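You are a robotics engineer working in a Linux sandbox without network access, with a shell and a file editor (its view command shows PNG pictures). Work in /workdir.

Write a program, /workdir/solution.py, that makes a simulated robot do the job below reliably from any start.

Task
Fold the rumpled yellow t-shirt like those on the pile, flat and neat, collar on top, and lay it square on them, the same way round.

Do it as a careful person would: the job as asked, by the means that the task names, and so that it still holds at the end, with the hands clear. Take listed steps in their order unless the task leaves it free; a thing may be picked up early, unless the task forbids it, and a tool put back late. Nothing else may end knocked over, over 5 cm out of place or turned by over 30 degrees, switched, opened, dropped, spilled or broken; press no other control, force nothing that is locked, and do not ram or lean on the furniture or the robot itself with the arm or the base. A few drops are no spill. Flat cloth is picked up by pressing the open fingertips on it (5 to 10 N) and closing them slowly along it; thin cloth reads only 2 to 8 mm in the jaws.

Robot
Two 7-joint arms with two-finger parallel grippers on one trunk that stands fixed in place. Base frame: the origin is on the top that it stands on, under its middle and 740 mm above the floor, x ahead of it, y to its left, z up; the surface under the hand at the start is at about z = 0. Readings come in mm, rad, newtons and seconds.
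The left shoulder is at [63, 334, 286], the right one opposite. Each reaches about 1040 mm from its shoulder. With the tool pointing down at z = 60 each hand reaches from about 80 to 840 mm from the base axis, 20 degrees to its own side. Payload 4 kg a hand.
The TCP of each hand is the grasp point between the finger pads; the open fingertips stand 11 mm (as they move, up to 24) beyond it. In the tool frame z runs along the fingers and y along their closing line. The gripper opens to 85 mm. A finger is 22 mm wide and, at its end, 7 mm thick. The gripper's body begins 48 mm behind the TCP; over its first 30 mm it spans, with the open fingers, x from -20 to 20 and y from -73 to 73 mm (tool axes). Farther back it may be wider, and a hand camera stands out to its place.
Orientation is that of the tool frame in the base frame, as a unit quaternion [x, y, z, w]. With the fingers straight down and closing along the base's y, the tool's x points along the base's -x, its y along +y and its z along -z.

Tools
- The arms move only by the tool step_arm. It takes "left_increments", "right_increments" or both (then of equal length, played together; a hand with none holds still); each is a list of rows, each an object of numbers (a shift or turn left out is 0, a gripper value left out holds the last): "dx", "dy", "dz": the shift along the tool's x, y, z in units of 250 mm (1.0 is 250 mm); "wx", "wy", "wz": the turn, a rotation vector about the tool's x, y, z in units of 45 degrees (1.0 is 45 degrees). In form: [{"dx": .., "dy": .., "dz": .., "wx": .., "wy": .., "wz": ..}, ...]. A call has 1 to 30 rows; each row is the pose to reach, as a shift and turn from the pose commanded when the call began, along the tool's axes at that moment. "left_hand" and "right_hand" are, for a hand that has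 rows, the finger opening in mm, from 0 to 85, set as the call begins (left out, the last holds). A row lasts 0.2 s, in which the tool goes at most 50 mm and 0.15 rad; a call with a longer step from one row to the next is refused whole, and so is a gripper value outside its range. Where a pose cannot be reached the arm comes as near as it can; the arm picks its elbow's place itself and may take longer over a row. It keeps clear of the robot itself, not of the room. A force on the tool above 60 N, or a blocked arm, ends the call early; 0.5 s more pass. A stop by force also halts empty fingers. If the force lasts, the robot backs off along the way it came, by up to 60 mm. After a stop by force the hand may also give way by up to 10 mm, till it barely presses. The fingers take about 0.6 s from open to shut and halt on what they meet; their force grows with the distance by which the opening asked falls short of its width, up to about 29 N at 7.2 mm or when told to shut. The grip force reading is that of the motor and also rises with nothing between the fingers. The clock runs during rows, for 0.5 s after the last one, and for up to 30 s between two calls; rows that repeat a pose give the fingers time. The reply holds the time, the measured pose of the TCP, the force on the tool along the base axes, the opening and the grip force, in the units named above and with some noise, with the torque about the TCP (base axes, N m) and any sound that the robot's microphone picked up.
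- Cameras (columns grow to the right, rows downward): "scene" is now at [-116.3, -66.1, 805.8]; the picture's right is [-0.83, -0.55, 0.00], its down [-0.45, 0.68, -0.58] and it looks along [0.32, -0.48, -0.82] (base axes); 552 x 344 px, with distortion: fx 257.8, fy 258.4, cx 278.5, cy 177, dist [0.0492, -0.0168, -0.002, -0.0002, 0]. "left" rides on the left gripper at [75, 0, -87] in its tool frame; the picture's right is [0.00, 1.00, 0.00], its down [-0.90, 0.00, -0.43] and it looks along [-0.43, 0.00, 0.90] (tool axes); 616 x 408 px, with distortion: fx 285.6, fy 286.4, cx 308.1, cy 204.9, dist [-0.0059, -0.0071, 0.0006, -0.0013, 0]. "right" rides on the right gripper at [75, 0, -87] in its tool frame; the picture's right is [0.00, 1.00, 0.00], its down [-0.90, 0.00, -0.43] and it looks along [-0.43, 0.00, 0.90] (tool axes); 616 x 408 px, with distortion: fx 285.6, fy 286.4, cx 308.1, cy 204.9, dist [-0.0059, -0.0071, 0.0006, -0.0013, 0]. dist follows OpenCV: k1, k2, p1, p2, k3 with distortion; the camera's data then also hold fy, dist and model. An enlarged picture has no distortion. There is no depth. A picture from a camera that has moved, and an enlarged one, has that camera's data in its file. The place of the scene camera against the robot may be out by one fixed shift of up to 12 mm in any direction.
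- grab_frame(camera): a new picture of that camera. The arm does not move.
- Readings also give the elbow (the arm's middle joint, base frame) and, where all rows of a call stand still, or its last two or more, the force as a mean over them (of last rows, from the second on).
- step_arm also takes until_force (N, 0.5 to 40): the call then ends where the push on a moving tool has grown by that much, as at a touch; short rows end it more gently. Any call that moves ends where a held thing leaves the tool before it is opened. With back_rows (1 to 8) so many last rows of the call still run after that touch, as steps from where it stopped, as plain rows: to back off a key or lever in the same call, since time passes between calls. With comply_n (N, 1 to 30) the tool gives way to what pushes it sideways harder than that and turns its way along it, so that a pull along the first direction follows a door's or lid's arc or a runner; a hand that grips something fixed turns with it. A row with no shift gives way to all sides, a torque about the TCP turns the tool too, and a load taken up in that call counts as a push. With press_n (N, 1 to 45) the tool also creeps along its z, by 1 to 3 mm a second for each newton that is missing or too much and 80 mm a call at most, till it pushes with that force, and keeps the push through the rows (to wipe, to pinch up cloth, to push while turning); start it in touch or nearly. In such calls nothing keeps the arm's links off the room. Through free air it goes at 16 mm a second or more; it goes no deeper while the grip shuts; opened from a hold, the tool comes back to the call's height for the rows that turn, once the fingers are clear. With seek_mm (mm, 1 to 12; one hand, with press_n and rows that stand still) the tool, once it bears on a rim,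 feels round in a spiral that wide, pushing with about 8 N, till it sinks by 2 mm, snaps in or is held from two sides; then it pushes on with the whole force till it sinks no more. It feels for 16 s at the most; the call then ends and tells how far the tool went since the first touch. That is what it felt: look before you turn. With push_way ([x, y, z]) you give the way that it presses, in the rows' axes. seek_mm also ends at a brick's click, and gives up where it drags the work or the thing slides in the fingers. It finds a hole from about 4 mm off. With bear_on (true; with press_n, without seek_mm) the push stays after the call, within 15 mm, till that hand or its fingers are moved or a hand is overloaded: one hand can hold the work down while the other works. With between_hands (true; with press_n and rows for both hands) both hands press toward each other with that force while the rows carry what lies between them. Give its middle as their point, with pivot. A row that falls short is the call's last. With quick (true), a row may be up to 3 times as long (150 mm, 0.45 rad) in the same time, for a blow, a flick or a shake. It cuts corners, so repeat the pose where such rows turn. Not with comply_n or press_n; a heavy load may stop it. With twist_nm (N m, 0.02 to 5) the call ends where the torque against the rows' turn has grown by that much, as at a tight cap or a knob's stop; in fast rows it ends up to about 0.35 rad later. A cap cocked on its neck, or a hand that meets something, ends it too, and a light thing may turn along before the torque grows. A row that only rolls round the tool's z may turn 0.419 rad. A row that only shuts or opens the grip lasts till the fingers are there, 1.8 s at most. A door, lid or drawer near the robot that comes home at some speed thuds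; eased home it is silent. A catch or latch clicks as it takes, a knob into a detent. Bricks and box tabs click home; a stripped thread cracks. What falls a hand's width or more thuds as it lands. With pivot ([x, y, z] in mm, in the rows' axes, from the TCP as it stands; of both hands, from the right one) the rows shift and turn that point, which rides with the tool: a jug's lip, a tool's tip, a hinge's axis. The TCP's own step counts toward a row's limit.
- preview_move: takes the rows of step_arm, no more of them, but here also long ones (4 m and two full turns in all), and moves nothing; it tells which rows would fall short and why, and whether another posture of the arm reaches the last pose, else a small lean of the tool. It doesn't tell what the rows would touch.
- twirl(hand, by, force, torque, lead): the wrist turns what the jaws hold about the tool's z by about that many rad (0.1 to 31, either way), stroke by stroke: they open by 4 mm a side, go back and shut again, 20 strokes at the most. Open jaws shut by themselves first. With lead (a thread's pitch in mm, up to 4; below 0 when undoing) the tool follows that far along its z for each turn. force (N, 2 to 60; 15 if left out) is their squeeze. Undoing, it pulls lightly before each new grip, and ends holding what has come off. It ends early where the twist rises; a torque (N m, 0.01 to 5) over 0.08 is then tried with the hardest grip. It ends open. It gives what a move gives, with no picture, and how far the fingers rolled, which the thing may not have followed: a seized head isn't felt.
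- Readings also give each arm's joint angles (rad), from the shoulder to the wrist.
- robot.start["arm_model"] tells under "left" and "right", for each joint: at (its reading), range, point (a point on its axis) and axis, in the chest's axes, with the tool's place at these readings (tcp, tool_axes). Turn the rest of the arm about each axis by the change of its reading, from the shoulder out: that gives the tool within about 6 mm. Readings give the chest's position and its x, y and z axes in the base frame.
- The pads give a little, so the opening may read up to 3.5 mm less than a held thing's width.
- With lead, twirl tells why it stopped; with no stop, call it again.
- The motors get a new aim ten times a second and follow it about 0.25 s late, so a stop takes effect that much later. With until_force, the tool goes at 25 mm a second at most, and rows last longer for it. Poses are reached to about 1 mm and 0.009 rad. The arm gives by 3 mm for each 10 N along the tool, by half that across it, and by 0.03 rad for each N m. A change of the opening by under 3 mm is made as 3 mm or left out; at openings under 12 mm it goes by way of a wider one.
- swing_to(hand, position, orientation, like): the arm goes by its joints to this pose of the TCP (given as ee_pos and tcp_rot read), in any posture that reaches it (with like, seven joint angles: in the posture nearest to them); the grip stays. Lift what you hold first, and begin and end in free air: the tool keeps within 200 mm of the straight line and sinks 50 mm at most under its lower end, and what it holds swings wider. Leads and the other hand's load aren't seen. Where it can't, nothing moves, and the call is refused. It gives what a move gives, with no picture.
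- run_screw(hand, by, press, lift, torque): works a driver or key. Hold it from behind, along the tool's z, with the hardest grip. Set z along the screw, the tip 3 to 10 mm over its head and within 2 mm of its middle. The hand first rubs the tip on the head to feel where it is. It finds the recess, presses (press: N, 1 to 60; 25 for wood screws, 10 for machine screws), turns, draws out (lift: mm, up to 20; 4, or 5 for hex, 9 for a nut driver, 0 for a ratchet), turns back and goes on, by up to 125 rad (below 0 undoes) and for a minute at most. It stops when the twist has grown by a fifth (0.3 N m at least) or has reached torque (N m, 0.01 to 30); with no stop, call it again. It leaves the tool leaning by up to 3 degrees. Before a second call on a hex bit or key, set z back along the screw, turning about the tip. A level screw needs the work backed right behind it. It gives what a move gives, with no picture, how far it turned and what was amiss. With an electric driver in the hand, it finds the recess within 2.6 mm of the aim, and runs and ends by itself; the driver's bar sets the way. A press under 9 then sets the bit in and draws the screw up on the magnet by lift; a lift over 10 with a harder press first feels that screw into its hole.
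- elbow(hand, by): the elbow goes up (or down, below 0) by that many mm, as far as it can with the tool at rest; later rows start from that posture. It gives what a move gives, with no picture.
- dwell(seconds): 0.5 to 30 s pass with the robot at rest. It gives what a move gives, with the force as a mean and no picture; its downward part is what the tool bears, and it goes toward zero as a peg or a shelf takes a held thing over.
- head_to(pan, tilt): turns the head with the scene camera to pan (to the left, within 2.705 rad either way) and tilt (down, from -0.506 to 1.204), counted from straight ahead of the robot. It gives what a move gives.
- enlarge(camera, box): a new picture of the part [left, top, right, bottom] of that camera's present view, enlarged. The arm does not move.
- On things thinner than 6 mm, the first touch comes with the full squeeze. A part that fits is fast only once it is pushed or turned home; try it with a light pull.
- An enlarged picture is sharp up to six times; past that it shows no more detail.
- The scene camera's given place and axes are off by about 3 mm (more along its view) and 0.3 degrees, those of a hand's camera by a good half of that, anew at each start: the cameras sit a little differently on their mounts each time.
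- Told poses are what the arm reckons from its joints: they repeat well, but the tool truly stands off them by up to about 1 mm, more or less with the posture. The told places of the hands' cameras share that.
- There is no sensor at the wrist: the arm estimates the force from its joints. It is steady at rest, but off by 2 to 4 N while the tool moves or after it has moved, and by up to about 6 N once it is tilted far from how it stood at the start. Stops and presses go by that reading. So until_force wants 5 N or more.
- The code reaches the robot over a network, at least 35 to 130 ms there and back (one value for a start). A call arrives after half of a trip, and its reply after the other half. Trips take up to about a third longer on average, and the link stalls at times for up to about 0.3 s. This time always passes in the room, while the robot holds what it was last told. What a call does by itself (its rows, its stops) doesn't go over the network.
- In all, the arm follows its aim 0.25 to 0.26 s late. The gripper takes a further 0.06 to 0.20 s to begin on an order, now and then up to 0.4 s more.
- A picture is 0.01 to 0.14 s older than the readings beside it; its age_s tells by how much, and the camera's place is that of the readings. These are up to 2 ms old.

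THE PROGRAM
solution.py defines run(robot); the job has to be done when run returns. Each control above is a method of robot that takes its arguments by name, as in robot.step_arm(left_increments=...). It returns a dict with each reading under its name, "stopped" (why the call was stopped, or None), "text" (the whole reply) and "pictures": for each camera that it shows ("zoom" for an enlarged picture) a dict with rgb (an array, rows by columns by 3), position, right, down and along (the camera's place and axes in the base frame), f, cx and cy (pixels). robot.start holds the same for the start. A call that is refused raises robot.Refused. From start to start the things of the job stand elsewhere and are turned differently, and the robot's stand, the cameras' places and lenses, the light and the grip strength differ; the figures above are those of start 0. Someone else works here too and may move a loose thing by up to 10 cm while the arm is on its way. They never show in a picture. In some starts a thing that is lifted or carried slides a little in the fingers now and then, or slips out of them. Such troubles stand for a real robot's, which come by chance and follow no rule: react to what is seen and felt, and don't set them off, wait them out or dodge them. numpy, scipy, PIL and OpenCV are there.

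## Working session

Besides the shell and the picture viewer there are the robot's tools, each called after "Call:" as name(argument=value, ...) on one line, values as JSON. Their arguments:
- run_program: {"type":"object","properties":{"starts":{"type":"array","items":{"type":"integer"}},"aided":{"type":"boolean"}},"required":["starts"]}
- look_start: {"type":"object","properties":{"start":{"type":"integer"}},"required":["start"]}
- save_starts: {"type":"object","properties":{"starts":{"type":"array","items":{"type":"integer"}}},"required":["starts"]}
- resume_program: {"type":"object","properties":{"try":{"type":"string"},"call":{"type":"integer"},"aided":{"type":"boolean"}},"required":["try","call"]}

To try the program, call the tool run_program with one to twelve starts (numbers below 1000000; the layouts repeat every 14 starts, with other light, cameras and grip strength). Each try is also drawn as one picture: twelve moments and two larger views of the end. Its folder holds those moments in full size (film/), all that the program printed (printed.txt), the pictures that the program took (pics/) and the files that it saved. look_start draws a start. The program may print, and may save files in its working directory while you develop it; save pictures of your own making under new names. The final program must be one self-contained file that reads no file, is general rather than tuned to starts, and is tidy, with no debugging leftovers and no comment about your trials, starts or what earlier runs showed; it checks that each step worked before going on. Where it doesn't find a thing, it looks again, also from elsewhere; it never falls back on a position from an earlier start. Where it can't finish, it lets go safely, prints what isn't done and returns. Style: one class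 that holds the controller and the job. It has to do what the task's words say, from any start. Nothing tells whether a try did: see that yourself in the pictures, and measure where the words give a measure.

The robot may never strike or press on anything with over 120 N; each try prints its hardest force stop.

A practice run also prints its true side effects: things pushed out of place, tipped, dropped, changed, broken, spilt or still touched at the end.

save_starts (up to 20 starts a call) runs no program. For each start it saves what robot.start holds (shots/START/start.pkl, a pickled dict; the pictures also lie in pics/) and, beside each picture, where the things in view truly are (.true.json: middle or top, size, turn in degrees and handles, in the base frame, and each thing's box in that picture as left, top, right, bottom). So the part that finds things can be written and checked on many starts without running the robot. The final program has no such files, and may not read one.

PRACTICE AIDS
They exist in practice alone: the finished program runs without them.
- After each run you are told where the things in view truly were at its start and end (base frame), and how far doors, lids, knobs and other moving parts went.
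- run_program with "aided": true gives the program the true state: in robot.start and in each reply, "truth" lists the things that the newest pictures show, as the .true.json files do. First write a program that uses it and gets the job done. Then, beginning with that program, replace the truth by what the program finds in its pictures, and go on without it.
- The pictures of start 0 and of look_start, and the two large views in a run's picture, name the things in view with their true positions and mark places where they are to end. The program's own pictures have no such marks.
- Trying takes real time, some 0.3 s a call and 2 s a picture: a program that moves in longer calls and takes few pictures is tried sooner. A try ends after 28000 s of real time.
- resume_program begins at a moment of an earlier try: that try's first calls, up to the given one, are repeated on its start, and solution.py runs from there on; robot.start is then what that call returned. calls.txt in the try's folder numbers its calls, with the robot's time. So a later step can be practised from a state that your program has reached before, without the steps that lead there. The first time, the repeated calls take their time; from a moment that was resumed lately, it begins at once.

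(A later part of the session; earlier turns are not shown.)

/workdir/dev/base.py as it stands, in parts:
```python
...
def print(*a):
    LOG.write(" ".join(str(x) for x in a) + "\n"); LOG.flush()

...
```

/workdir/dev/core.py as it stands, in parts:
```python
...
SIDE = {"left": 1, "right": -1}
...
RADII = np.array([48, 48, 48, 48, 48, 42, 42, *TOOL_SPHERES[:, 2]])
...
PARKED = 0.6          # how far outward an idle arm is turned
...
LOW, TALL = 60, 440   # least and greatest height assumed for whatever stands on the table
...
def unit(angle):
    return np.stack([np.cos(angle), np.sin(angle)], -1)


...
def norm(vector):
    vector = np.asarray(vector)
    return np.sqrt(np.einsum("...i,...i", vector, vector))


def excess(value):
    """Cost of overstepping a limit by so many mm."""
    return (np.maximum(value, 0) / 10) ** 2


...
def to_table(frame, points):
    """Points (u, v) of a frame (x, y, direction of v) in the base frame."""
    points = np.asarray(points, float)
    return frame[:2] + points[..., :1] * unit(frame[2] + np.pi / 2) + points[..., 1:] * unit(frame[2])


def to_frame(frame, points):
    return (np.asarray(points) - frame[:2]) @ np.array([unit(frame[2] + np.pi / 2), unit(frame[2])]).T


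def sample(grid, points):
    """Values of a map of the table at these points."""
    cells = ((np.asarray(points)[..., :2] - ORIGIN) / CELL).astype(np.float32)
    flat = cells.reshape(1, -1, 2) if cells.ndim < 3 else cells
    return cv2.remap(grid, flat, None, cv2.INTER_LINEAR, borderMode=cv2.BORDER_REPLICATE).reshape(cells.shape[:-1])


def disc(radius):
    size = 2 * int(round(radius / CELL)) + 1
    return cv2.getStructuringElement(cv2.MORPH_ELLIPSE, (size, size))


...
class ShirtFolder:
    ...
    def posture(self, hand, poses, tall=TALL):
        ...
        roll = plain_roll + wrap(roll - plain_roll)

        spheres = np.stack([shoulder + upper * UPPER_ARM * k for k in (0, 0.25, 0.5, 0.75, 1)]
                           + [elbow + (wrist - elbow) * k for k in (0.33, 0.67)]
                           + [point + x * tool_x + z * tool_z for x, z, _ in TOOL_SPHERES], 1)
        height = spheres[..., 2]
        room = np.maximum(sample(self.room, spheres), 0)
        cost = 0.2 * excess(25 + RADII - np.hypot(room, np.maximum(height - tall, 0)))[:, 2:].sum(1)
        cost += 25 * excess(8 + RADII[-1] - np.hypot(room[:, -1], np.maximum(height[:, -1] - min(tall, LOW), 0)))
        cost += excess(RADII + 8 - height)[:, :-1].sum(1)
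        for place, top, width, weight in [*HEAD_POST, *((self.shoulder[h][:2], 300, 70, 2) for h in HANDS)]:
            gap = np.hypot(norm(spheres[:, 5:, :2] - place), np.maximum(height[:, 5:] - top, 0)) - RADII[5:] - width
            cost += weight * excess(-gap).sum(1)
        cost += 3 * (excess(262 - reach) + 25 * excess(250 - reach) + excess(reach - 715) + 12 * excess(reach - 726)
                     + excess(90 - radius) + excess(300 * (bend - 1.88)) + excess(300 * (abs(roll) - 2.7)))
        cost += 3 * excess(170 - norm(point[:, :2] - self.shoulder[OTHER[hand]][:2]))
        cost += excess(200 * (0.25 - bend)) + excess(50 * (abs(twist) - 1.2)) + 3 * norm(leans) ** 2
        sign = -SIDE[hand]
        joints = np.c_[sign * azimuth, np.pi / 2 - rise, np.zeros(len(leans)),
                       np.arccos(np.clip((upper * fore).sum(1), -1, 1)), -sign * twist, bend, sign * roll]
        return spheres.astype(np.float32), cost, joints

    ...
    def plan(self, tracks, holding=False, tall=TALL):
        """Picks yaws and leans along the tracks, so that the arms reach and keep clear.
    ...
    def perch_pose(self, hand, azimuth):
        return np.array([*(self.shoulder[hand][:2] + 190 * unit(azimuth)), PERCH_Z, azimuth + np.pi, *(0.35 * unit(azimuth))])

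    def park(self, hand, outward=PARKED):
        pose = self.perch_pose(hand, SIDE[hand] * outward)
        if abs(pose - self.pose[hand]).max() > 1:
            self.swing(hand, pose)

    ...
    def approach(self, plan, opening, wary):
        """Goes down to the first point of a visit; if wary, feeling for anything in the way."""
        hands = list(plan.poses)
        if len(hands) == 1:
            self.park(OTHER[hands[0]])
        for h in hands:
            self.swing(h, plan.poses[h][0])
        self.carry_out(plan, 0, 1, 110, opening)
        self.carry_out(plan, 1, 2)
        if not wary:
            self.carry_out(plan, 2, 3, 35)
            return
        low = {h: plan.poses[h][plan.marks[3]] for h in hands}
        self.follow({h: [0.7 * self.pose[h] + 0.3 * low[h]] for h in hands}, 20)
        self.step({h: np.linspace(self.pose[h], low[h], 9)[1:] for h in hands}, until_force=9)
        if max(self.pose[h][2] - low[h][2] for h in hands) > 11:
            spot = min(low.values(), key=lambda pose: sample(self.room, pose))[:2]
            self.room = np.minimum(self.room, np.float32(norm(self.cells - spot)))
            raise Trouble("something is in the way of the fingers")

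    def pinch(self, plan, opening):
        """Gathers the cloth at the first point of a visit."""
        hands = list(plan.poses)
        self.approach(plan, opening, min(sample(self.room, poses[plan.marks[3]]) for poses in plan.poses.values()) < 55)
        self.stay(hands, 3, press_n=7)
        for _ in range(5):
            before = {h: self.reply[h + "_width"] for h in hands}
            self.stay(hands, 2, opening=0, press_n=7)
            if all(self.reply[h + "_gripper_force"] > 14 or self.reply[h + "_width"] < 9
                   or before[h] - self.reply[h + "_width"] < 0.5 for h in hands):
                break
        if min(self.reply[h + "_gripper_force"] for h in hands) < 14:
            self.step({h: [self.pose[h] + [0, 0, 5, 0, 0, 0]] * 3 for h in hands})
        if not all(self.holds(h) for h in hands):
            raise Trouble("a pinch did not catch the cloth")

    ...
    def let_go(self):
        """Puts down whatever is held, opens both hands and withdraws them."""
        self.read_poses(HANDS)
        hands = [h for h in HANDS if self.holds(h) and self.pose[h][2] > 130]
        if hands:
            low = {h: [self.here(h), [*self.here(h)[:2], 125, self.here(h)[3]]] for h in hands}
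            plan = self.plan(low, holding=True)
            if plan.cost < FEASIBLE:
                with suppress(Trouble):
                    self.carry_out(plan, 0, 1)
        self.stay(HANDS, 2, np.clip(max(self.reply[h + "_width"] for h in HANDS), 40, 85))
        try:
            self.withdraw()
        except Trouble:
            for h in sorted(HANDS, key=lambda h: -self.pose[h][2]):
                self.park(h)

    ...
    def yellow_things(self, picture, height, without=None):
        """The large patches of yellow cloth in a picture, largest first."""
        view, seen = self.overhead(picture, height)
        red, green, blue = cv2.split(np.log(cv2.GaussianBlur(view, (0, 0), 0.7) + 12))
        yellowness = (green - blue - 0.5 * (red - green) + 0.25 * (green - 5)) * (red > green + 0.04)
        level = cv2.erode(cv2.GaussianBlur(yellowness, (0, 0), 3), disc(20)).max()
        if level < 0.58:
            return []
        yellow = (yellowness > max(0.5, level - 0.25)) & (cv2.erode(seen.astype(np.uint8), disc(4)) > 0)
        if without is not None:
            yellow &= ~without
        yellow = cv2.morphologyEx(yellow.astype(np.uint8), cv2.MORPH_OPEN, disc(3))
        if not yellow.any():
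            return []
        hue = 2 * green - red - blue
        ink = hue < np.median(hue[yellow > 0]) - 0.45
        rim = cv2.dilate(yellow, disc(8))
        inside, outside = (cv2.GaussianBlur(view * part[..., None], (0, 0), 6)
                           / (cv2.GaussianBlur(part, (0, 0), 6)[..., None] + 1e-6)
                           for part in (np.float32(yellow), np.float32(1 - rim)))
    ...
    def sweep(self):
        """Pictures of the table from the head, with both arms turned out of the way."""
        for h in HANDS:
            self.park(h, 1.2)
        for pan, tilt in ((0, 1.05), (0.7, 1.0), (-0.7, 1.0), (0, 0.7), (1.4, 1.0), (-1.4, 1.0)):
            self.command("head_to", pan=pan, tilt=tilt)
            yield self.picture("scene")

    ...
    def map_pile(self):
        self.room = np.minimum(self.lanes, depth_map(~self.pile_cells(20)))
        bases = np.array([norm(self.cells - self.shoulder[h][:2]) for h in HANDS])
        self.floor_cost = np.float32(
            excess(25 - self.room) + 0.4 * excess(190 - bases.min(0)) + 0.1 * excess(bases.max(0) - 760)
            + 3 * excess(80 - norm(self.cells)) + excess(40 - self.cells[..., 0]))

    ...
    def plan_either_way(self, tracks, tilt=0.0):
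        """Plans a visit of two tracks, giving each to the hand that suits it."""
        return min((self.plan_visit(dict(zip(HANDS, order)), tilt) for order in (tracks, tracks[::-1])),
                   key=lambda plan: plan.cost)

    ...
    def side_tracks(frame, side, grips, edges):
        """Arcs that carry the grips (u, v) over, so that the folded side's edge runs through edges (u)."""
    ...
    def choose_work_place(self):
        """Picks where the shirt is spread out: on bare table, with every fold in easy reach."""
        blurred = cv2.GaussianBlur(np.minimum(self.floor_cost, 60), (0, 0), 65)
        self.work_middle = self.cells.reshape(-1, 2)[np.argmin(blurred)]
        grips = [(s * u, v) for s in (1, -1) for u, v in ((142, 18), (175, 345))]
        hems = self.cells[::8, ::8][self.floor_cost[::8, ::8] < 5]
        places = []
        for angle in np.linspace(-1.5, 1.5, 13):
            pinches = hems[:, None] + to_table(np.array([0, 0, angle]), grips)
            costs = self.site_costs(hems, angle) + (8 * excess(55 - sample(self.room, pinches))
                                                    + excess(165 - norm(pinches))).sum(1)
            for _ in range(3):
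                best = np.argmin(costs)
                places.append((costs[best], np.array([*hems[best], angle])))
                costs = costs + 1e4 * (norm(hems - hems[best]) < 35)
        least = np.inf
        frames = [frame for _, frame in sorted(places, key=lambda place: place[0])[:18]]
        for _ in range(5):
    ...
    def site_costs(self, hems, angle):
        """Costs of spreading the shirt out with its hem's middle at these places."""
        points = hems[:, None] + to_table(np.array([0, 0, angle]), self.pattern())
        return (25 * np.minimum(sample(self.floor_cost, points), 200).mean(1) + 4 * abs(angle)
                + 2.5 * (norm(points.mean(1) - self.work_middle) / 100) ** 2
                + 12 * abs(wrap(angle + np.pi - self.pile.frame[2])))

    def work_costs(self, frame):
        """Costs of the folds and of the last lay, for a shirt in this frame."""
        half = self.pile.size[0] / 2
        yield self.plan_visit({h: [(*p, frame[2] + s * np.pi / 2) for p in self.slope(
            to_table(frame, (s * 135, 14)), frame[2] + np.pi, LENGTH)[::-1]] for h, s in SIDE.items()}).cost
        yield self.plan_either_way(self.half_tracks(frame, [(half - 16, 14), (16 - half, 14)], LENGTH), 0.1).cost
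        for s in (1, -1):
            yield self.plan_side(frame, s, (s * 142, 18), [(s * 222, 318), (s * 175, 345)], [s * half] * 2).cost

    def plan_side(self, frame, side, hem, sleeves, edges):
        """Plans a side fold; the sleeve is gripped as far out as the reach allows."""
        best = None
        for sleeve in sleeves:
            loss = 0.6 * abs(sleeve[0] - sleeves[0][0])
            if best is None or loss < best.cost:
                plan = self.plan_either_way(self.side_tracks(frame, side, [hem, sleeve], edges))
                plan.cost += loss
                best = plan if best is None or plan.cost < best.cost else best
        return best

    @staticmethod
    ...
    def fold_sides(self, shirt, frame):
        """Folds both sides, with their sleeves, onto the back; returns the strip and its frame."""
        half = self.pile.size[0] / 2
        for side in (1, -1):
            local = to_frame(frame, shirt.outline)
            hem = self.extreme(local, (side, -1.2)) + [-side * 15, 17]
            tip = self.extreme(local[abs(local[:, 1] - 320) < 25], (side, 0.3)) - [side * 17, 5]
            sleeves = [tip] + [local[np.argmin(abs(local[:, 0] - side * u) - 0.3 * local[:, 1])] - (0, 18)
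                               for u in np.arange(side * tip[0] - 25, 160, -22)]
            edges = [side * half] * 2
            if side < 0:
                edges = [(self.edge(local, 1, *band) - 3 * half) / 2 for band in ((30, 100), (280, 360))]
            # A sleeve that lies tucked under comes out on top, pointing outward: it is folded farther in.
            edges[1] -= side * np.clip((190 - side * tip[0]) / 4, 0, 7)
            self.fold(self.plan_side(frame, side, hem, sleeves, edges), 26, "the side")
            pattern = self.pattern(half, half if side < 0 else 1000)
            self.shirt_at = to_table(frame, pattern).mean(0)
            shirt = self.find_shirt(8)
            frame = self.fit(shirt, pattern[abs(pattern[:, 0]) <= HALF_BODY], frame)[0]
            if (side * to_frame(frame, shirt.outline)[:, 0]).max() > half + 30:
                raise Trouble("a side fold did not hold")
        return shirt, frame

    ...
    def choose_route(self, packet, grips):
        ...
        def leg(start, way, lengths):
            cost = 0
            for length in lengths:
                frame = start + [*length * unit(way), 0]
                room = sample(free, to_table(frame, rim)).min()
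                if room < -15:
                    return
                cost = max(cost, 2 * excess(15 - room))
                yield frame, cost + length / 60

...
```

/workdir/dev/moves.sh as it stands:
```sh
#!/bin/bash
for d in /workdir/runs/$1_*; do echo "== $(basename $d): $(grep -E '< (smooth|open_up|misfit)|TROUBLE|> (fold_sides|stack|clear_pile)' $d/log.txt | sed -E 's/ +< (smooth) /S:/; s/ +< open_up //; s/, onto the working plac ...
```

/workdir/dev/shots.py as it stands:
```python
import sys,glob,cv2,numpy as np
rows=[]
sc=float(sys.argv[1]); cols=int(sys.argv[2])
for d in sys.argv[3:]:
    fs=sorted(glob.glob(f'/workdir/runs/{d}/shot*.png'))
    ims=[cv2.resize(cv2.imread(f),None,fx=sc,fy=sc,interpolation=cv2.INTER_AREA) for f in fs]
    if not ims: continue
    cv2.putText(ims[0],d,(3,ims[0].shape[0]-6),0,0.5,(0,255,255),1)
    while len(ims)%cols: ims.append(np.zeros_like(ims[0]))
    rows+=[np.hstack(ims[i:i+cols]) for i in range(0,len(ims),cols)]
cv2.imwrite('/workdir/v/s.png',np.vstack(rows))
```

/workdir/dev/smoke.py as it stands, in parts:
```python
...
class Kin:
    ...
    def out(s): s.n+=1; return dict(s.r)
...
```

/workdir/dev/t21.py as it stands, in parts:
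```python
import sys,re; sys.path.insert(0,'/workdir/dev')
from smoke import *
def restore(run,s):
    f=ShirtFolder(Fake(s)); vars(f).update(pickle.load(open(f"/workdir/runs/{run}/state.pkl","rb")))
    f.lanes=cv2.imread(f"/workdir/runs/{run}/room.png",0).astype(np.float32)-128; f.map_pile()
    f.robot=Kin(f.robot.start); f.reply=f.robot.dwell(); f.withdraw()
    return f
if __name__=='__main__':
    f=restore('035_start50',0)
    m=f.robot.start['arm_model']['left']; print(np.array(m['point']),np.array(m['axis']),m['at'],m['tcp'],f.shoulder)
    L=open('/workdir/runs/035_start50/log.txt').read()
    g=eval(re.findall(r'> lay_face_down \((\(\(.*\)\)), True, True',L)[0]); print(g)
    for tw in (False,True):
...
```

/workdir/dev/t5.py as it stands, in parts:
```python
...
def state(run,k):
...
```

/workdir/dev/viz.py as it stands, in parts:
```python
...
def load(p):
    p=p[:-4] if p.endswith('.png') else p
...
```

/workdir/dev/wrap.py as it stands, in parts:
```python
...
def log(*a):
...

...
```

View /workdir/v/s.png

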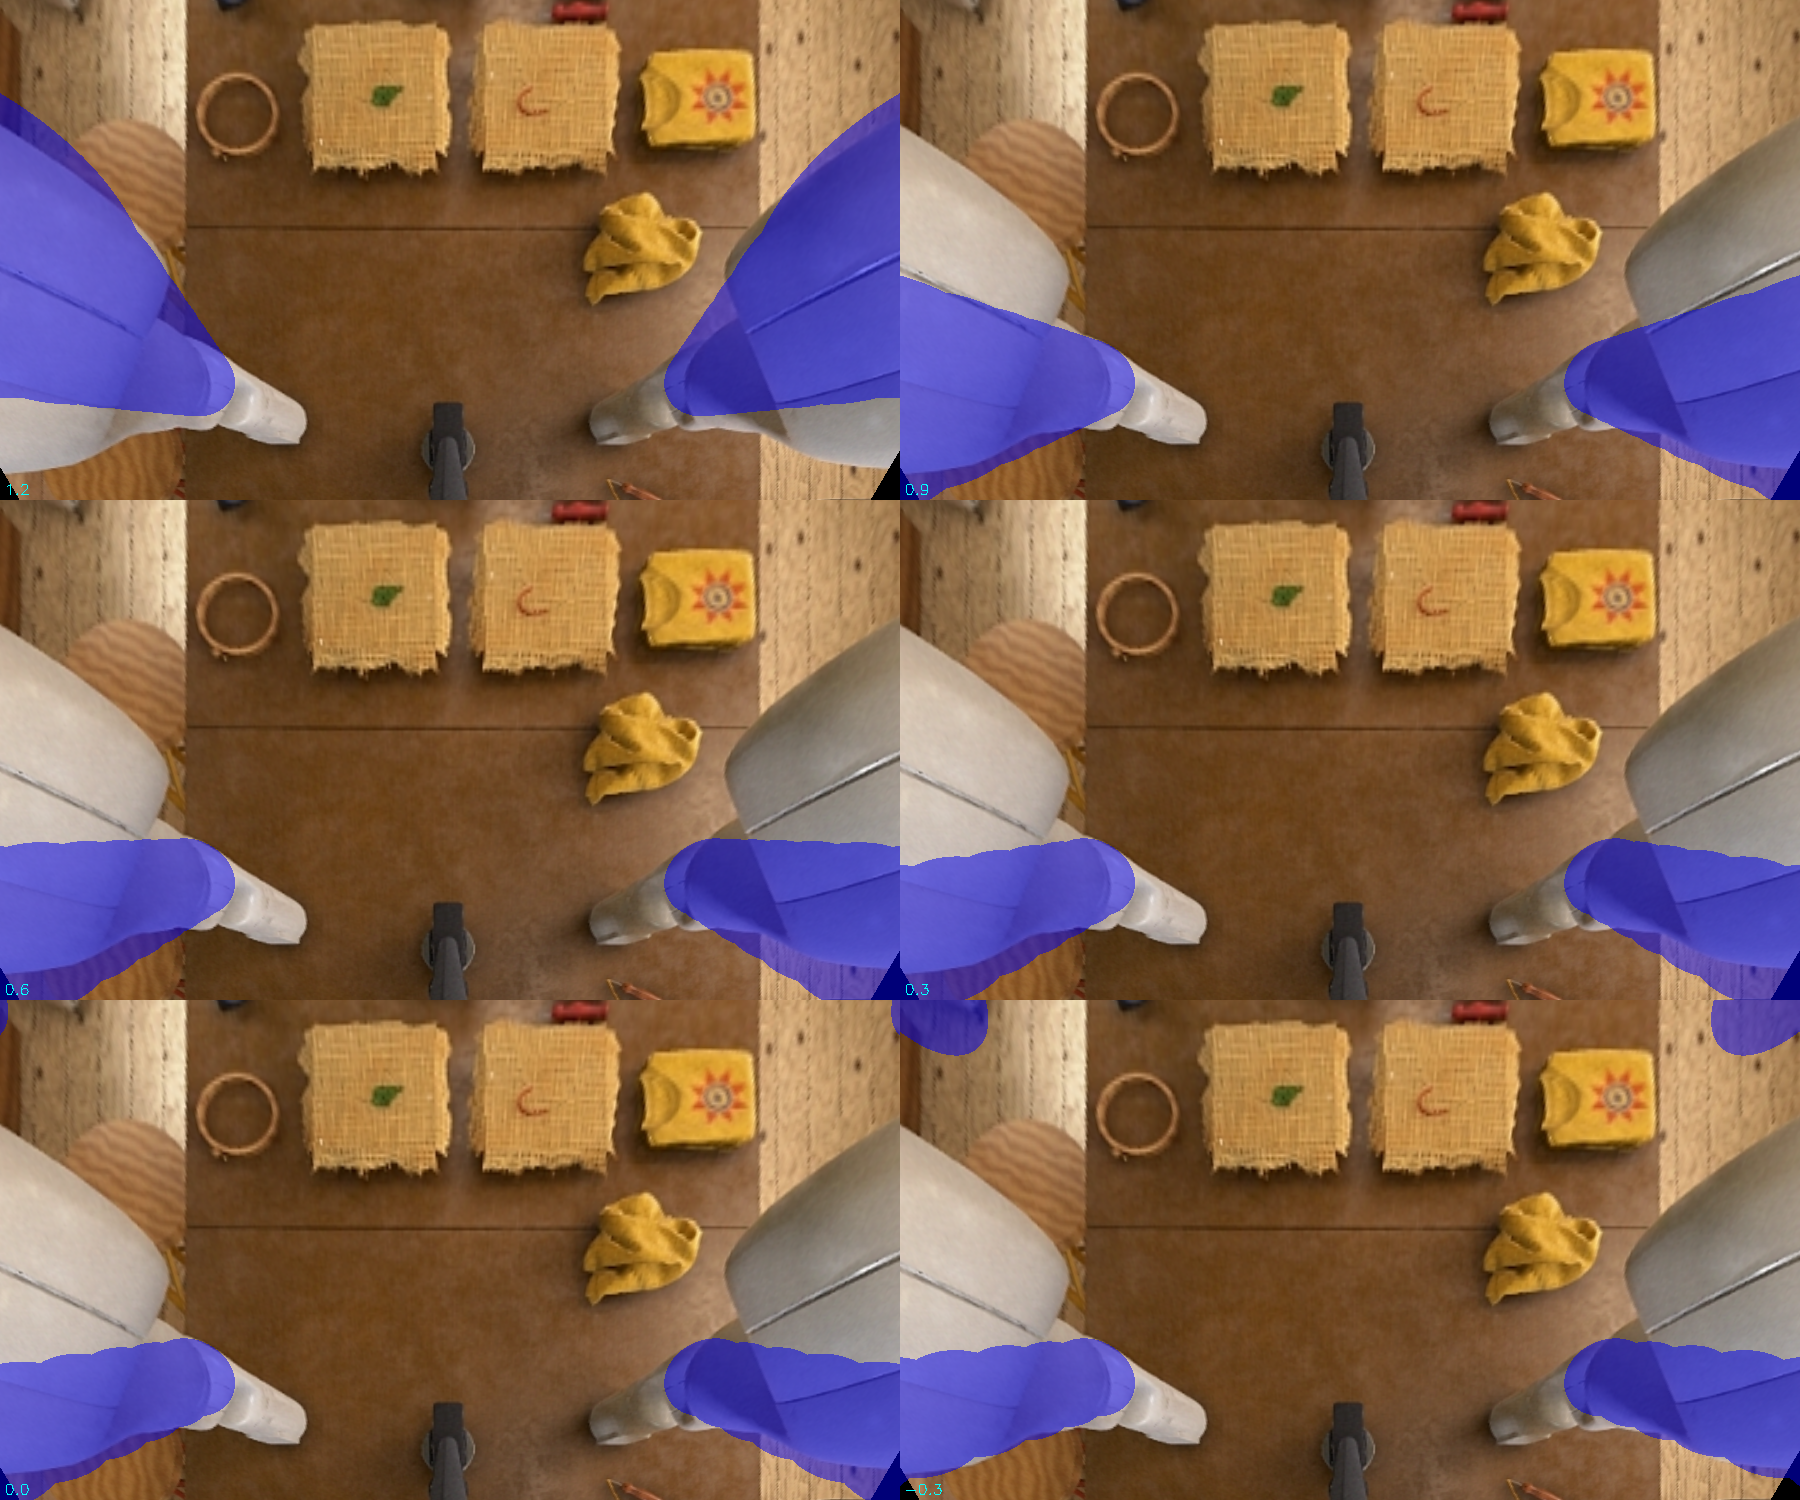

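```bash
cd /workdir; export OMP_NUM_THREADS=1; cat > dev/t27.py <<'E'
import sys; sys.path.insert(0,'/workdir/dev')
from t21 import *
for d in sorted(glob.glob('/workdir/runs/03[3-9]_start*')):
    s=int(d.split('start')[1])%14
    if s in (2,3,5,7,13): continue
    lanes=cv2.imread(d+"/room.png",0).astype(np.float32)-128
    S=pickle.load(open(d+"/state.pkl","rb"))
    edge={4:437,11:637}.get(s,537)
    L=open(d+'/log.txt').read().split('\n'); out=[]; ctx=''
    for i,l in enumerate(L):
        m=re.search(r'> (fold|lift|draw_out) ',l)
        if m: ctx=m.group(1)
        if '> pinch' in l:
            j=i+1
            while not ('poses' in L[j] or 'TROUBLE' in L[j] or '> ' in L[j] and ']' in L[j][:14] and '#' not in L[j]): j+=1
            steps=[x for x in L[i:j] if 'until_force' in x]
            if steps:
                P=np.array([eval(p) for p in re.findall(r'\|[lr] (\[[^\]]*\])',steps[0])]); p=P[np.argmax(P[:,0])]
                if p[0]>edge-70 and abs(p[1])<330: out.append(f"{ctx[0]}{tuple(p.tolist())} r={sample(lanes,p[None,:2])[0]:.0f} e={edge-p[0]}"+(' STOP' if 'TROUBLE' in L[j] else ''))
    print(os.path.basename(d),s,S['work'],' ; '.join(out))
E
python3 dev/t27.py; grep -n -A12 "> fold (" runs/033_start18/log.txt | grep -E "poses|fold" | cut -c1-220
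```

```text
033_start14 0 [230.   208.    -1.25] 
033_start15 1 [244.   168.    -1.31] 
033_start18 4 [ 38.  -32.   -0.5] l(416, -158, 28) r=33 e=21 ; l(409, -148, 29) r=38 e=28
033_start20 6 [214.   216.    -1.25] l(528, -43, 34) r=32 e=9
033_start22 8 [202.   216.    -1.19] 
033_start23 9 [202.   216.    -1.19] 
033_start25 11 [278.   216.    -1.31] 
034_start28 0 [230.   200.    -1.25] f(516, -37, 29) r=47 e=21
034_start29 1 [152. 216.  -1.] 
034_start32 4 [136.   224.    -1.19] l(399, -128, 28) r=43 e=38
034_start36 8 [200.   200.    -1.19] 
034_start38 10 [216.   216.    -1.25] 
034_start39 11 [244.   216.    -1.06] f(606, 56, 28) r=45 e=31
034_start40 12 [200.   208.    -1.19] f(490, -21, 30) r=43 e=47
035_start42 0 [230.   200.    -1.25] f(517, -62, 64) r=46 e=20 STOP ; f(516, -37, 29) r=44 e=21
035_start43 1 [152.   216.    -1.06] 
035_start46 4 [56.   -8.   -0.44] l(416, -138, 60) r=34 e=21 STOP ; l(443, -30, 28) r=33 e=-6 ; f(426, 33, 58) r=25 e=11 STOP ; f(437, -5, 56) r=34 e=0 STOP
035_start48 6 [216.   216.    -1.25] l(526, -180, 60) r=38 e=11 STOP ; d(501, 195, 30) r=41 e=36
035_start50 8 [200.   200.    -1.19] f(488, -12, 30) r=43 e=49 ; l(492, 226, 28) r=51 e=45 ; f(491, -63, 28) r=52 e=46
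035_start51 9 [200.   208.    -1.19] f(502, -20, 30) r=36 e=35 ; f(495, -23, 30) r=43 e=42
035_start52 10 [214.   216.    -1.25] d(496, -146, 32) r=48 e=41 ; l(501, -149, 28) r=43 e=36 ; f(510, -28, 29) r=48 e=27
035_start53 11 [198.   200.    -0.81] 
```

```bash
cd /workdir; export OMP_NUM_THREADS=1; dev/moves.sh 033 | cut -c1-250; dev/moves.sh 034 | cut -c1-250; cp dev/core.py dev/core_v7.py; python3 - <<'E'
import re
p='/workdir/dev/core.py'; s=open(p).read()
def rep(a,b):
    global s
    assert s.count(a)==1,(s.count(a),a); s=s.replace(a,b)
rep('''        cost += 25 * excess(8 + RADII[-1] - np.hypot(room[:, -1], np.maximum(height[:, -1] - min(tall, LOW), 0)))
''','''        # What overhangs the table is nearer to the fingers than the map shows.
        leeway = np.hypot(room[:, -1], np.maximum(height[:, -1] - min(tall, LOW), 0))
        cost += 18 * excess(41 - leeway) + 4 * excess(68 - leeway)
''')
rep("25 * excess(250 - reach)","60 * excess(251 - reach)")
rep('''    def park(self, hand, outward=PARKED):
        pose = self.perch_pose(hand, SIDE[hand] * outward)''','''    def park(self, hand):
        pose = self.perch_pose(hand, SIDE[hand] * PARKED)''')
rep("self.park(h, 1.2)","self.park(h)")
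rep('''        level = cv2.erode(''','''        if without is not None:
            yellowness[without] = 0
        level = cv2.erode(''')
rep('''level - 0.25)) & (cv2.erode(seen.astype(np.uint8), disc(4)) > 0)
        if without is not None:
            yellow &= ~without
''','''level - 0.28)) & (cv2.erode(seen.astype(np.uint8), disc(4)) > 0)
''')
rep('''            self.room = np.minimum(self.room, np.float32(norm(self.cells - spot)))
''','''            self.lanes = np.minimum(self.lanes, np.float32(norm(self.cells - spot)))
            self.map_pile()
''')
rep("in plan.poses.values()) < 55)","in plan.poses.values()) < 70)")
rep('''                if room < -15:
                    return
                cost = max(cost, 2 * excess(15 - room))''','''                if room < -35:
                    return
                cost = max(cost, 2 * excess(15 - room) + 30 * excess(-10 - room))''')
open(p,'w').write(s)
E
grep -n "leeway" dev/core.py
```

```text
== 033_start14: tip pair pair S:shoulders S:hem S:hem S:shoulders S:hem S:hem S:shoulders S:hem !spread_out !attempt  END 2215.
== 033_start15: tip pair pair pair hemW S:shoulders S:hemW fold_sides stack misfit=24.75 !attempt  END 2821.
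== 033_start16: tip pair hemW S:hemW S:shoulders S:hemW fold_sides stack misfit=23.14 !attempt  END 2231.
== 033_start17: tip pair pair pair hemW pair S:hemW S:hemW fold_sides stack misfit=15.21  END 2520.
== 033_start18: tip pair pair pair hemW hemW pair !finish_lay !lay_down !lay_face_down !smooth tip pair pair !spread_out !attempt  END 2940.
== 033_start19: tip pair pair S:shoulders S:hemW fold_sides stack misfit=18.16  END 2043.
== 033_start20: tip pair hem S:hem S:shoulders S:hemW fold_sides stack misfit=17.47  END 2181.
== 033_start21: tip pair pair pair tip pair hemW S:shoulders S:hemW fold_sides stack misfit=18.98  END 2896.
== 033_start22: tip pair pair !pinch !lift !open_up tip pair hemW !pinch !lift !lay_face_down !smooth !pinch !lift !lay_face_down !smooth tip pair !spread_out !attempt  END 2074.
== 033_start23: tip pair pair S:shoulders S:hem S:hem S:shoulders S:hem S:hemW S:shoulders S:hem !spread_out !attempt  END 2363.
== 033_start25: tip pair hemW S:hem S:shoulders S:hem S:hem S:shoulders S:hem S:hem S:shoulders !spread_out !attempt  END 2504.
== 033_start27: tip pair pair hemW hemW pair hem !pinch !lift !lay_face_down !open_up tip pair hemW !spread_out !attempt  END 2411.
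== 034_start28: tip pair hemW S:hemW S:shoulders S:hemW fold_sides stack !push !push !push !slide !stack !attempt !push !push !slide !return_pile  END 1890.
== 034_start29: tip pair hemW S:shoulders S:hemW S:shoulders S:hemW fold_sides stack !push !push !push !slide !stack !attempt !push !push  END 2003.
== 034_start30: tip pair pair S:shoulders S:hemW fold_sides stack misfit=20.12  END 1914.
== 034_start31: tip pair pair shoulders S:hemW fold_sides stack misfit=17.86  END 1770.
== 034_start32: tip pair hemW !pinch !lift !lay_face_down !smooth !pinch !lift !lay_face_down !smooth tip pair pair hemW S:hem S:shoulders S:hemW !spread_out !attempt  END 2204.
== 034_start33: tip pair pair pair !pinch !lift !lay_face_down !open_up tip pair hemW tip pair pair pair !spread_out !attempt  END 2154.
== 034_start35: tip pair hemW fold_sides stack misfit=14.74  END 1406.
== 034_start36: tip pair hemW !pinch !lift !lay_face_down !smooth !pinch !lift !lay_face_down !smooth tip pair pair pair tip pair shoulders !spread_out !attempt  END 2397.
== 034_start38: tip pair !lift !open_up tip pair pair hemW S:hemW S:shoulders S:hemW fold_sides stack !push !push !push !slide !stack !attempt !push !push !slide !return_pile  END 2617.
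== 034_start39: tip pair hem S:hemW fold_sides stack misfit=21.04  END 1565.
== 034_start40: tip pair hemW !pinch !lift !lay_face_down !smooth !pinch !lift !lay_face_down !smooth tip pair pair hemW S:shoulders S:hemW fold_sides stack misfit=16.08  END 2563.
== 034_start41: tip pair hemW S:hemW fold_sides stack misfit=12.70  END 1523.
164:        leeway = np.hypot(room[:, -1], np.maximum(height[:, -1] - min(tall, LOW), 0))
165:        cost += 18 * excess(41 - leeway) + 4 * excess(68 - leeway)
```

```bash
cd /workdir; export OMP_NUM_THREADS=1; cat > dev/t28.py <<'E'
import sys; sys.path.insert(0,'/workdir/dev')
from t21 import *
f=restore(sys.argv[1],int(sys.argv[1].split('start')[1])%14)
t=time.time(); R=[]
for a in (-1.57,-1.45,-1.3,-1.15,-1.0,-0.85,-0.7):
  for d in (215,230,245):
    for s0 in (-220,-170,-120,-70):
        fr=np.array([*(d*unit(a+np.pi/2)+s0*unit(a)),a])
        sc=f.site_costs(fr[None,:2],a)[0]
        w=[round(c) for c in f.work_costs(fr)]
        R.append((sc+sum(w),a,d,s0,fr,round(sc),w))
print(time.time()-t)
for r in sorted(R,key=lambda r:r[0])[:16]: print(round(r[0]),*r[1:])
E
python3 dev/t28.py 035_start46; python3 dev/t28.py 034_start32
```

```text
59.52807903289795
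388 -1.15 215 -120 [147.23 197.36  -1.15] 91 [66, 32, 147, 52]
467 -1.15 230 -120 [160.92 203.48  -1.15] 94 [46, 32, 265, 30]
490 -1.15 215 -170 [126.8  242.99  -1.15] 145 [94, 95, 93, 63]
498 -1.3 230 -170 [176.14 225.33  -1.3 ] 61 [175, 85, 131, 46]
556 -1.15 230 -170 [140.49 249.12  -1.15] 130 [71, 89, 224, 42]
560 -1.3 245 -170 [190.6  229.34  -1.3 ] 81 [141, 74, 229, 35]
567 -1.3 215 -170 [161.69 221.32  -1.3 ] 76 [275, 86, 77, 53]
634 -1.3 215 -120 [175.07 173.14  -1.3 ] 109 [236, 25, 214, 50]
716 -1.0 215 -120 [116.08 217.14  -1.  ] 139 [58, 36, 426, 57]
731 -1.15 245 -120 [174.61 209.61  -1.15] 130 [35, 35, 509, 22]
751 -1.3 230 -120 [189.52 177.15  -1.3 ] 104 [162, 26, 431, 28]
781 -0.85 215 -120 [ 82.33 232.05  -0.85] 220 [103, 76, 311, 71]
801 -1.45 230 -170 [207.84 196.48  -1.45] 71 [534, 20, 132, 44]
820 -0.85 230 -120 [ 93.6  241.95  -0.85] 206 [44, 115, 434, 21]
826 -1.15 245 -170 [154.18 255.25  -1.15] 142 [78, 94, 467, 45]
846 -1.45 230 -120 [213.86 146.84  -1.45] 138 [480, 23, 174, 31]
61.21782922744751
564 -1.15 215 -170 [126.8  242.99  -1.15] 161 [96, 34, 210, 63]
624 -1.3 215 -170 [161.69 221.32  -1.3 ] 92 [276, 36, 167, 53]
665 -1.15 215 -120 [147.23 197.36  -1.15] 126 [71, 31, 385, 52]
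727 -1.3 230 -170 [176.14 225.33  -1.3 ] 90 [178, 87, 326, 46]
742 -1.15 230 -170 [140.49 249.12  -1.15] 154 [75, 27, 444, 42]
801 -1.3 215 -120 [175.07 173.14  -1.3 ] 132 [238, 28, 353, 50]
886 -1.15 230 -120 [160.92 203.48  -1.15] 145 [49, 34, 628, 30]
923 -1.3 245 -170 [190.6  229.34  -1.3 ] 125 [145, 77, 541, 35]
931 -1.45 230 -170 [207.84 196.48  -1.45] 88 [534, 22, 243, 44]
954 -1.45 215 -170 [192.95 194.67  -1.45] 101 [676, 22, 99, 56]
971 -0.85 215 -120 [ 82.33 232.05  -0.85] 244 [57, 80, 519, 71]
986 -1.0 215 -170 [ 89.06 259.22  -1.  ] 269 [38, 312, 301, 66]
1000 -1.0 215 -120 [116.08 217.14  -1.  ] 168 [44, 39, 692, 57]
1011 -1.45 215 -70 [205.    95.4   -1.45] 283 [340, 61, 165, 162]
1012 -1.45 230 -120 [213.86 146.84  -1.45] 158 [480, 27, 316, 31]
1024 -1.45 215 -120 [198.97 145.03  -1.45] 169 [647, 26, 134, 48]
```

```bash
cd /workdir; rm -f v/s.png; python3 dev/shots.py 0.8 7 034_start32 035_start46
```

```text
(no output)
```

View /workdir/v/s.png

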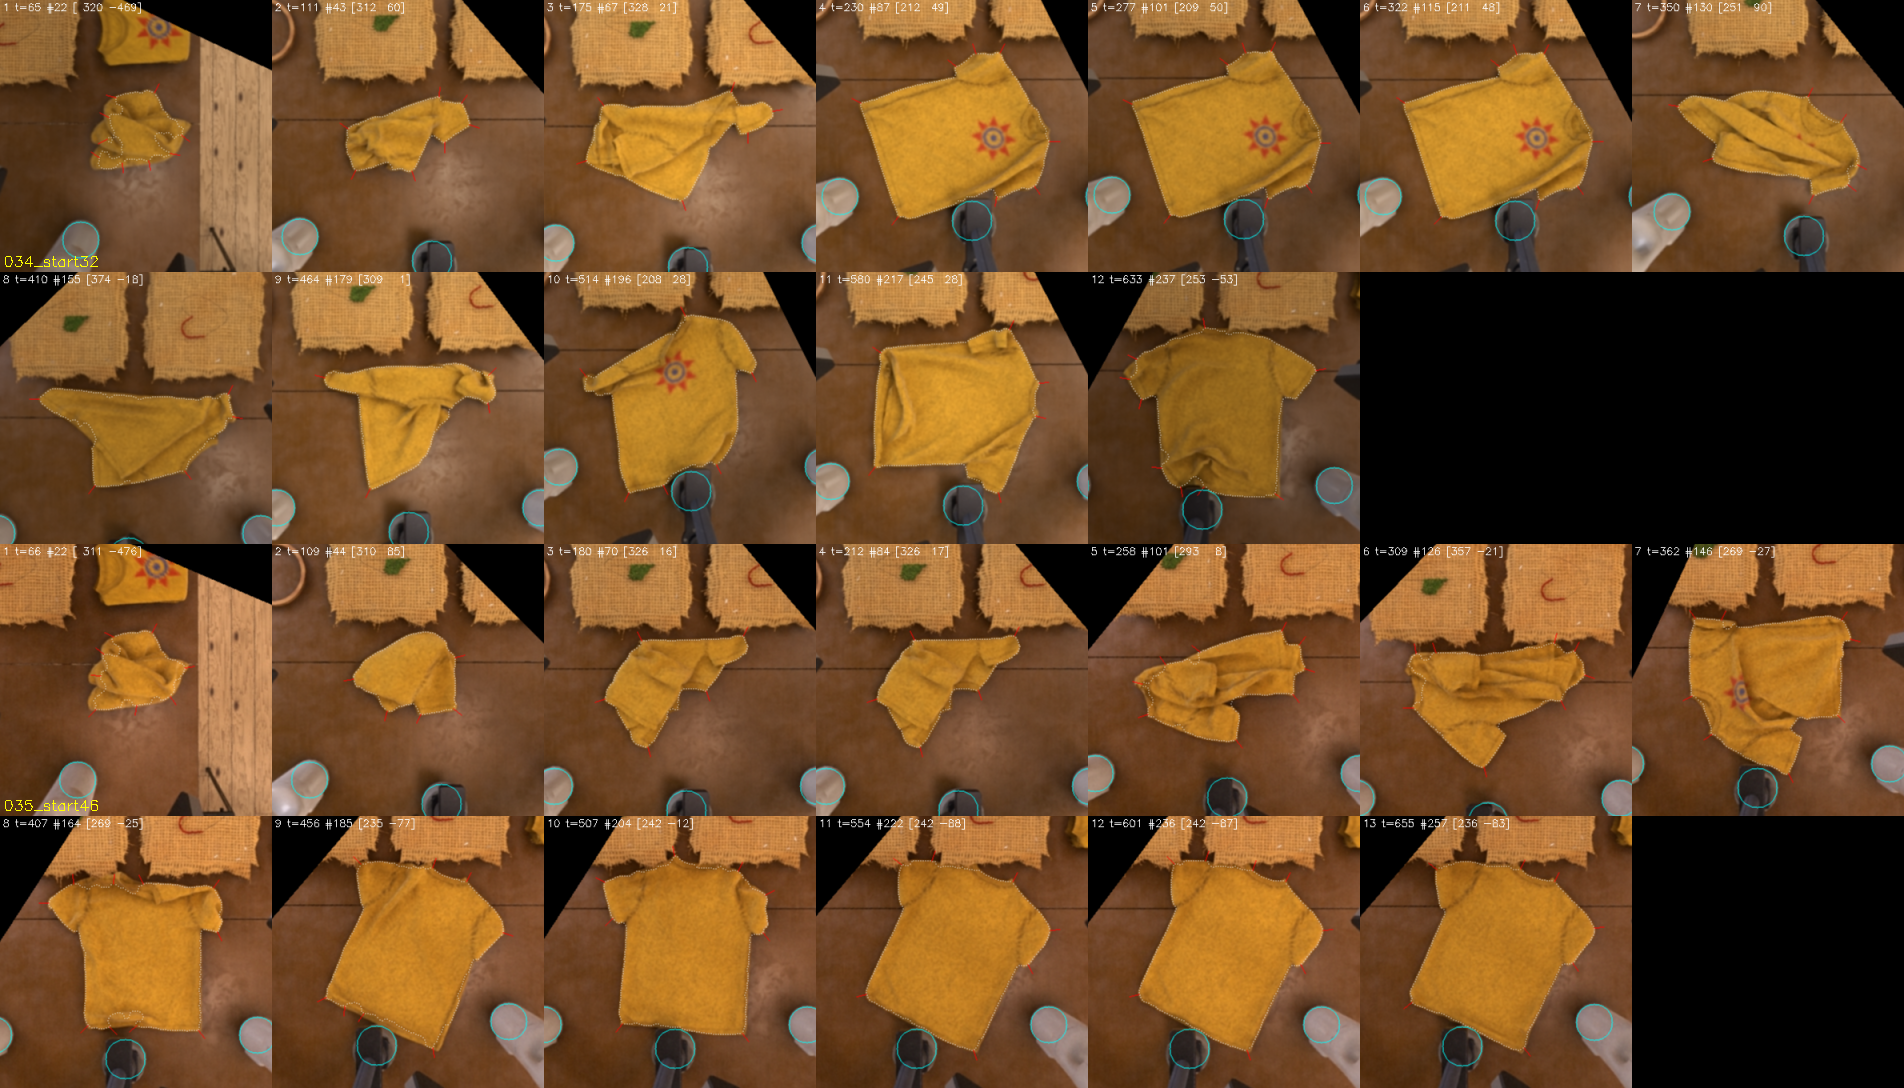

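```bash
cd /workdir; export OMP_NUM_THREADS=1; cat > dev/t29.py <<'E'
import sys; sys.path.insert(0,'/workdir/dev')
from t21 import *
for d in sorted(g for a in sys.argv[1:] for g in glob.glob(f'/workdir/runs/{a}_start*')):
    s=int(d.split('start')[1])%14
    S=pickle.load(open(d+"/state.pkl","rb")); w=S['work']
    L=open(d+'/log.txt').read().split('\n'); out=[]; arm=False
    for l in L:
        if '< lay_face_down' in l: arm='work' in l
        if arm and '< flaws' in l:
            fr=np.array(re.search(r'\[([^\]]*)\]',l).group(1).split(),float); v=re.findall(r'=(-?[\d.]+)',l)
            a=to_frame(w,to_table(fr,[(0,0),(0,330)]))
            out.append(f"u0={a[0,0]:.0f} u330={a[1,0]:.0f} v={a[0,1]:.0f} [{' '.join(f'{float(x):.0f}' for x in v)}]"); arm=False
    print(os.path.basename(d),s,w,' ; '.join(out))
E
python3 dev/t29.py 034 035
```

```text
034_start28 0 [230.   200.    -1.25] u0=3 u330=-4 v=-12 [6 7 8 48] ; u0=9 u330=25 v=-22 [5 8 27 47] ; u0=8 u330=28 v=-4 [5 4 -2 48]
034_start29 1 [152. 216.  -1.] u0=20 u330=0 v=-9 [25 6 27 70] ; u0=-14 u330=-24 v=-17 [15 8 40 51] ; u0=-3 u330=0 v=-12 [6 6 9 38]
034_start30 2 [184.    24.     0.56] u0=-1 u330=-11 v=1 [5 5 3 46]
034_start31 3 [184.     8.     0.56] u0=-9 u330=-19 v=-3 [5 10 4 58]
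034_start32 4 [136.   224.    -1.19] u0=6 u330=-1 v=-18 [8 18 19 64] ; u0=-189 u330=125 v=142 [37 62 70 35]
034_start33 5 [184.    24.     0.56] 
034_start35 7 [182.    -8.     0.69] u0=-5 u330=-9 v=-10 [8 9 11 48]
034_start36 8 [200.   200.    -1.19] u0=-1 u330=-7 v=-10 [5 4 4 51]
034_start38 10 [216.   216.    -1.25] u0=-20 u330=-20 v=-15 [5 12 19 77] ; u0=5 u330=-18 v=-15 [4 10 15 64] ; u0=4 u330=7 v=-8 [3 3 7 54]
034_start39 11 [244.   216.    -1.06] u0=-5 u330=18 v=4 [6 8 -1 3]
034_start40 12 [200.   208.    -1.19] u0=-7 u330=-13 v=-3 [4 11 3 51] ; u0=-222 u330=90 v=135 [18 7 34 -4] ; u0=-1 u330=-1 v=1 [4 5 3 40]
034_start41 13 [184.    24.     0.56] u0=205 u330=-111 v=124 [13 21 14 6] ; u0=-10 u330=-17 v=-11 [4 8 12 48]
035_start42 0 [230.   200.    -1.25] u0=-9 u330=8 v=-6 [4 8 2 37] ; u0=-4 u330=9 v=-9 [5 4 2 40]
035_start43 1 [152.   216.    -1.06] u0=-205 u330=75 v=84 [35 17 54 27] ; u0=6 u330=19 v=-3 [5 9 6 52] ; u0=-6 u330=0 v=-8 [4 7 15 37]
035_start44 2 [168.    -8.     0.69] u0=1 u330=-12 v=-14 [5 17 18 45] ; u0=1 u330=1 v=-16 [4 17 14 42] ; u0=-2 u330=-9 v=-7 [4 6 9 38] ; u0=33 u330=-13 v=-4 [5 6 -2 40]
035_start45 3 [184.     8.     0.56] u0=-0 u330=-13 v=-16 [8 12 8 59] ; u0=-4 u330=9 v=-12 [5 7 7 52] ; u0=-1 u330=-5 v=-3 [5 7 5 42]
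035_start46 4 [56.   -8.   -0.44] u0=-2 u330=8 v=-19 [11 9 34 50] ; u0=4 u330=4 v=-9 [3 14 12 41] ; u0=4 u330=4 v=-16 [4 12 14 41]
035_start47 5 [198.  232.   -0.5] u0=-4 u330=-1 v=-13 [6 10 10 65] ; u0=1 u330=-6 v=-22 [4 7 24 64] ; u0=-5 u330=5 v=-3 [7 5 2 60]
035_start48 6 [216.   216.    -1.25] u0=1 u330=11 v=4 [5 4 0 29]
035_start49 7 [182.   32.    0.5] u0=-3 u330=-13 v=-5 [4 5 8 40] ; u0=12 u330=18 v=0 [5 8 6 54]
035_start50 8 [200.   200.    -1.19] u0=-3 u330=-3 v=-2 [5 5 -0 52] ; u0=-2 u330=-2 v=-10 [6 5 6 33] ; u0=2 u330=8 v=-4 [4 6 3 52]
035_start51 9 [200.   208.    -1.19] u0=4 u330=8 v=-0 [5 6 1 45] ; u0=6 u330=9 v=-1 [4 6 1 45] ; u0=-0 u330=10 v=3 [4 9 2 54]
035_start52 10 [214.   216.    -1.25] u0=-14 u330=6 v=-9 [4 8 12 35] ; u0=4 u330=-16 v=-11 [5 10 11 47] ; u0=1 u330=17 v=3 [3 9 13 34]
035_start53 11 [198.   200.    -0.81] u0=6 u330=-4 v=-12 [5 5 16 41] ; u0=-1 u330=12 v=2 [7 9 0 41] ; u0=-2 u330=28 v=1 [10 7 5 58] ; u0=5 u330=-2 v=-1 [12 5 0 54]
```

```bash
cd /workdir; export OMP_NUM_THREADS=1; python3 - <<'E'
import re
p='/workdir/dev/core.py'; s=open(p).read()
def rep(a,b):
    global s
    assert s.count(a)==1,(s.count(a),a); s=s.replace(a,b)
rep('''            yield self.plan_side(frame, s, (s * 142, 18), [(s * 222, 318), (s * 175, 345)], [s * half] * 2).cost

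    def plan_side(self, frame, side, hem, sleeves, edges):
        """Plans a side fold; the sleeve is gripped as far out as the reach allows."""
        best = None
        for sleeve in sleeves:
            loss = 0.6 * abs(sleeve[0] - sleeves[0][0])
            if best is None or loss < best.cost:
                plan = self.plan_either_way(self.side_tracks(frame, side, [hem, sleeve], edges))
                plan.cost += loss
                best = plan if best is None or plan.cost < best.cost else best
        return best
''','''            yield self.plan_side(frame, s, (s * 142, 18), (s * 200, 318), [s * half] * 2).cost

    def plan_side(self, frame, side, hem, sleeve, edges):
        """Plans a side fold; the sleeve is gripped as far out as the room allows."""
        best = None
        for inward in (0, 19, 38):
            if best is None or inward < min(best.cost, abs(sleeve[0]) - 135):
                grips = [hem, (sleeve[0] - side * inward, sleeve[1])]
                plan = self.plan_either_way(self.side_tracks(frame, side, grips, edges))
                plan.cost += inward
                best = plan if best is None or plan.cost < best.cost else best
        return best
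''')
rep('''            sleeves = [tip] + [local[np.argmin(abs(local[:, 0] - side * u) - 0.3 * local[:, 1])] - (0, 18)
                               for u in np.arange(side * tip[0] - 25, 160, -22)]
''','')
rep("self.plan_side(frame, side, hem, sleeves, edges), 26","self.plan_side(frame, side, hem, tip, edges), 26")
rep("((142, 18), (175, 345))]","((142, 18), (162, 318))]")
rep("(8 * excess(55 - sample(self.room, pinches))","(8 * excess(62 - sample(self.room, pinches))")
rep('''        return (25 * np.minimum(sample(self.floor_cost, points), 200).mean(1) + 4 * abs(angle)
''','''        return (25 * np.minimum(sample(self.floor_cost, points), 200).mean(1) + 4 * abs(angle)
                + 10 * excess(72 - norm(points).min(1))
''')
open(p,'w').write(s)
E
cat > dev/t30.py <<'E'
import sys; sys.path.insert(0,'/workdir/dev')
from t21 import *
ims=[]
for run in sys.argv[1:]:
    s=int(run.split('start')[1])%14
    f=restore(run,s); old=f.work
    t=time.time(); f.choose_work_place()
    w=f.work
    print(run,s,old,'->',w,'d=%.0f s=%.0f'%tuple(-to_frame(w,np.zeros(2))),round(time.time()-t),'site',round(f.site_costs(w[None,:2],w[2])[0]),[round(c) for c in f.work_costs(w)],flush=True)
E
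python3 dev/t30.py 033_start18 034_start32 035_start46 035_start42 035_start43 035_start48 035_start51 035_start53 035_start44 035_start47 035_start49
```

```text
033_start18 4 [ 38.  -32.   -0.5] -> [166.   216.    -1.25] d=226 s=-153 11 site 121 [145, 33, 180, 33]
034_start32 4 [136.   224.    -1.19] -> [152.   216.    -1.19] d=221 s=-144 16 site 116 [96, 29, 109, 41]
035_start46 4 [56.   -8.   -0.44] -> [166.   216.    -1.19] d=234 s=-139 15 site 85 [56, 37, 95, 23]
035_start42 0 [230.   200.    -1.25] -> [216.   200.    -1.25] d=268 s=-122 12 site 19 [20, 21, 28, 11]
035_start43 1 [152.   216.    -1.06] -> [214.   216.    -1.25] d=271 s=-138 8 site 20 [20, 20, 24, 13]
035_start48 6 [216.   216.    -1.25] -> [200.   200.    -1.19] d=260 s=-111 8 site 20 [16, 21, 8, 15]
035_start51 9 [200.   208.    -1.19] -> [152.   216.    -0.94] d=250 s=-85 15 site 28 [19, 21, 20, 13]
035_start53 11 [198.   200.    -0.81] -> [244.   216.    -1.06] d=318 s=-69 12 site 10 [15, 18, 9, 7]
035_start44 2 [168.    -8.     0.69] -> [182.     8.     0.56] d=-90 s=158 14 site 9 [27, 31, 4, 9]
035_start47 5 [198.  232.   -0.5] -> [184.   24.    0.5] d=-67 s=173 11 site 11 [26, 38, 4, 8]
035_start49 7 [182.   32.    0.5] -> [184.   24.    0.5] d=-67 s=173 11 site 11 [29, 40, 4, 9]
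```

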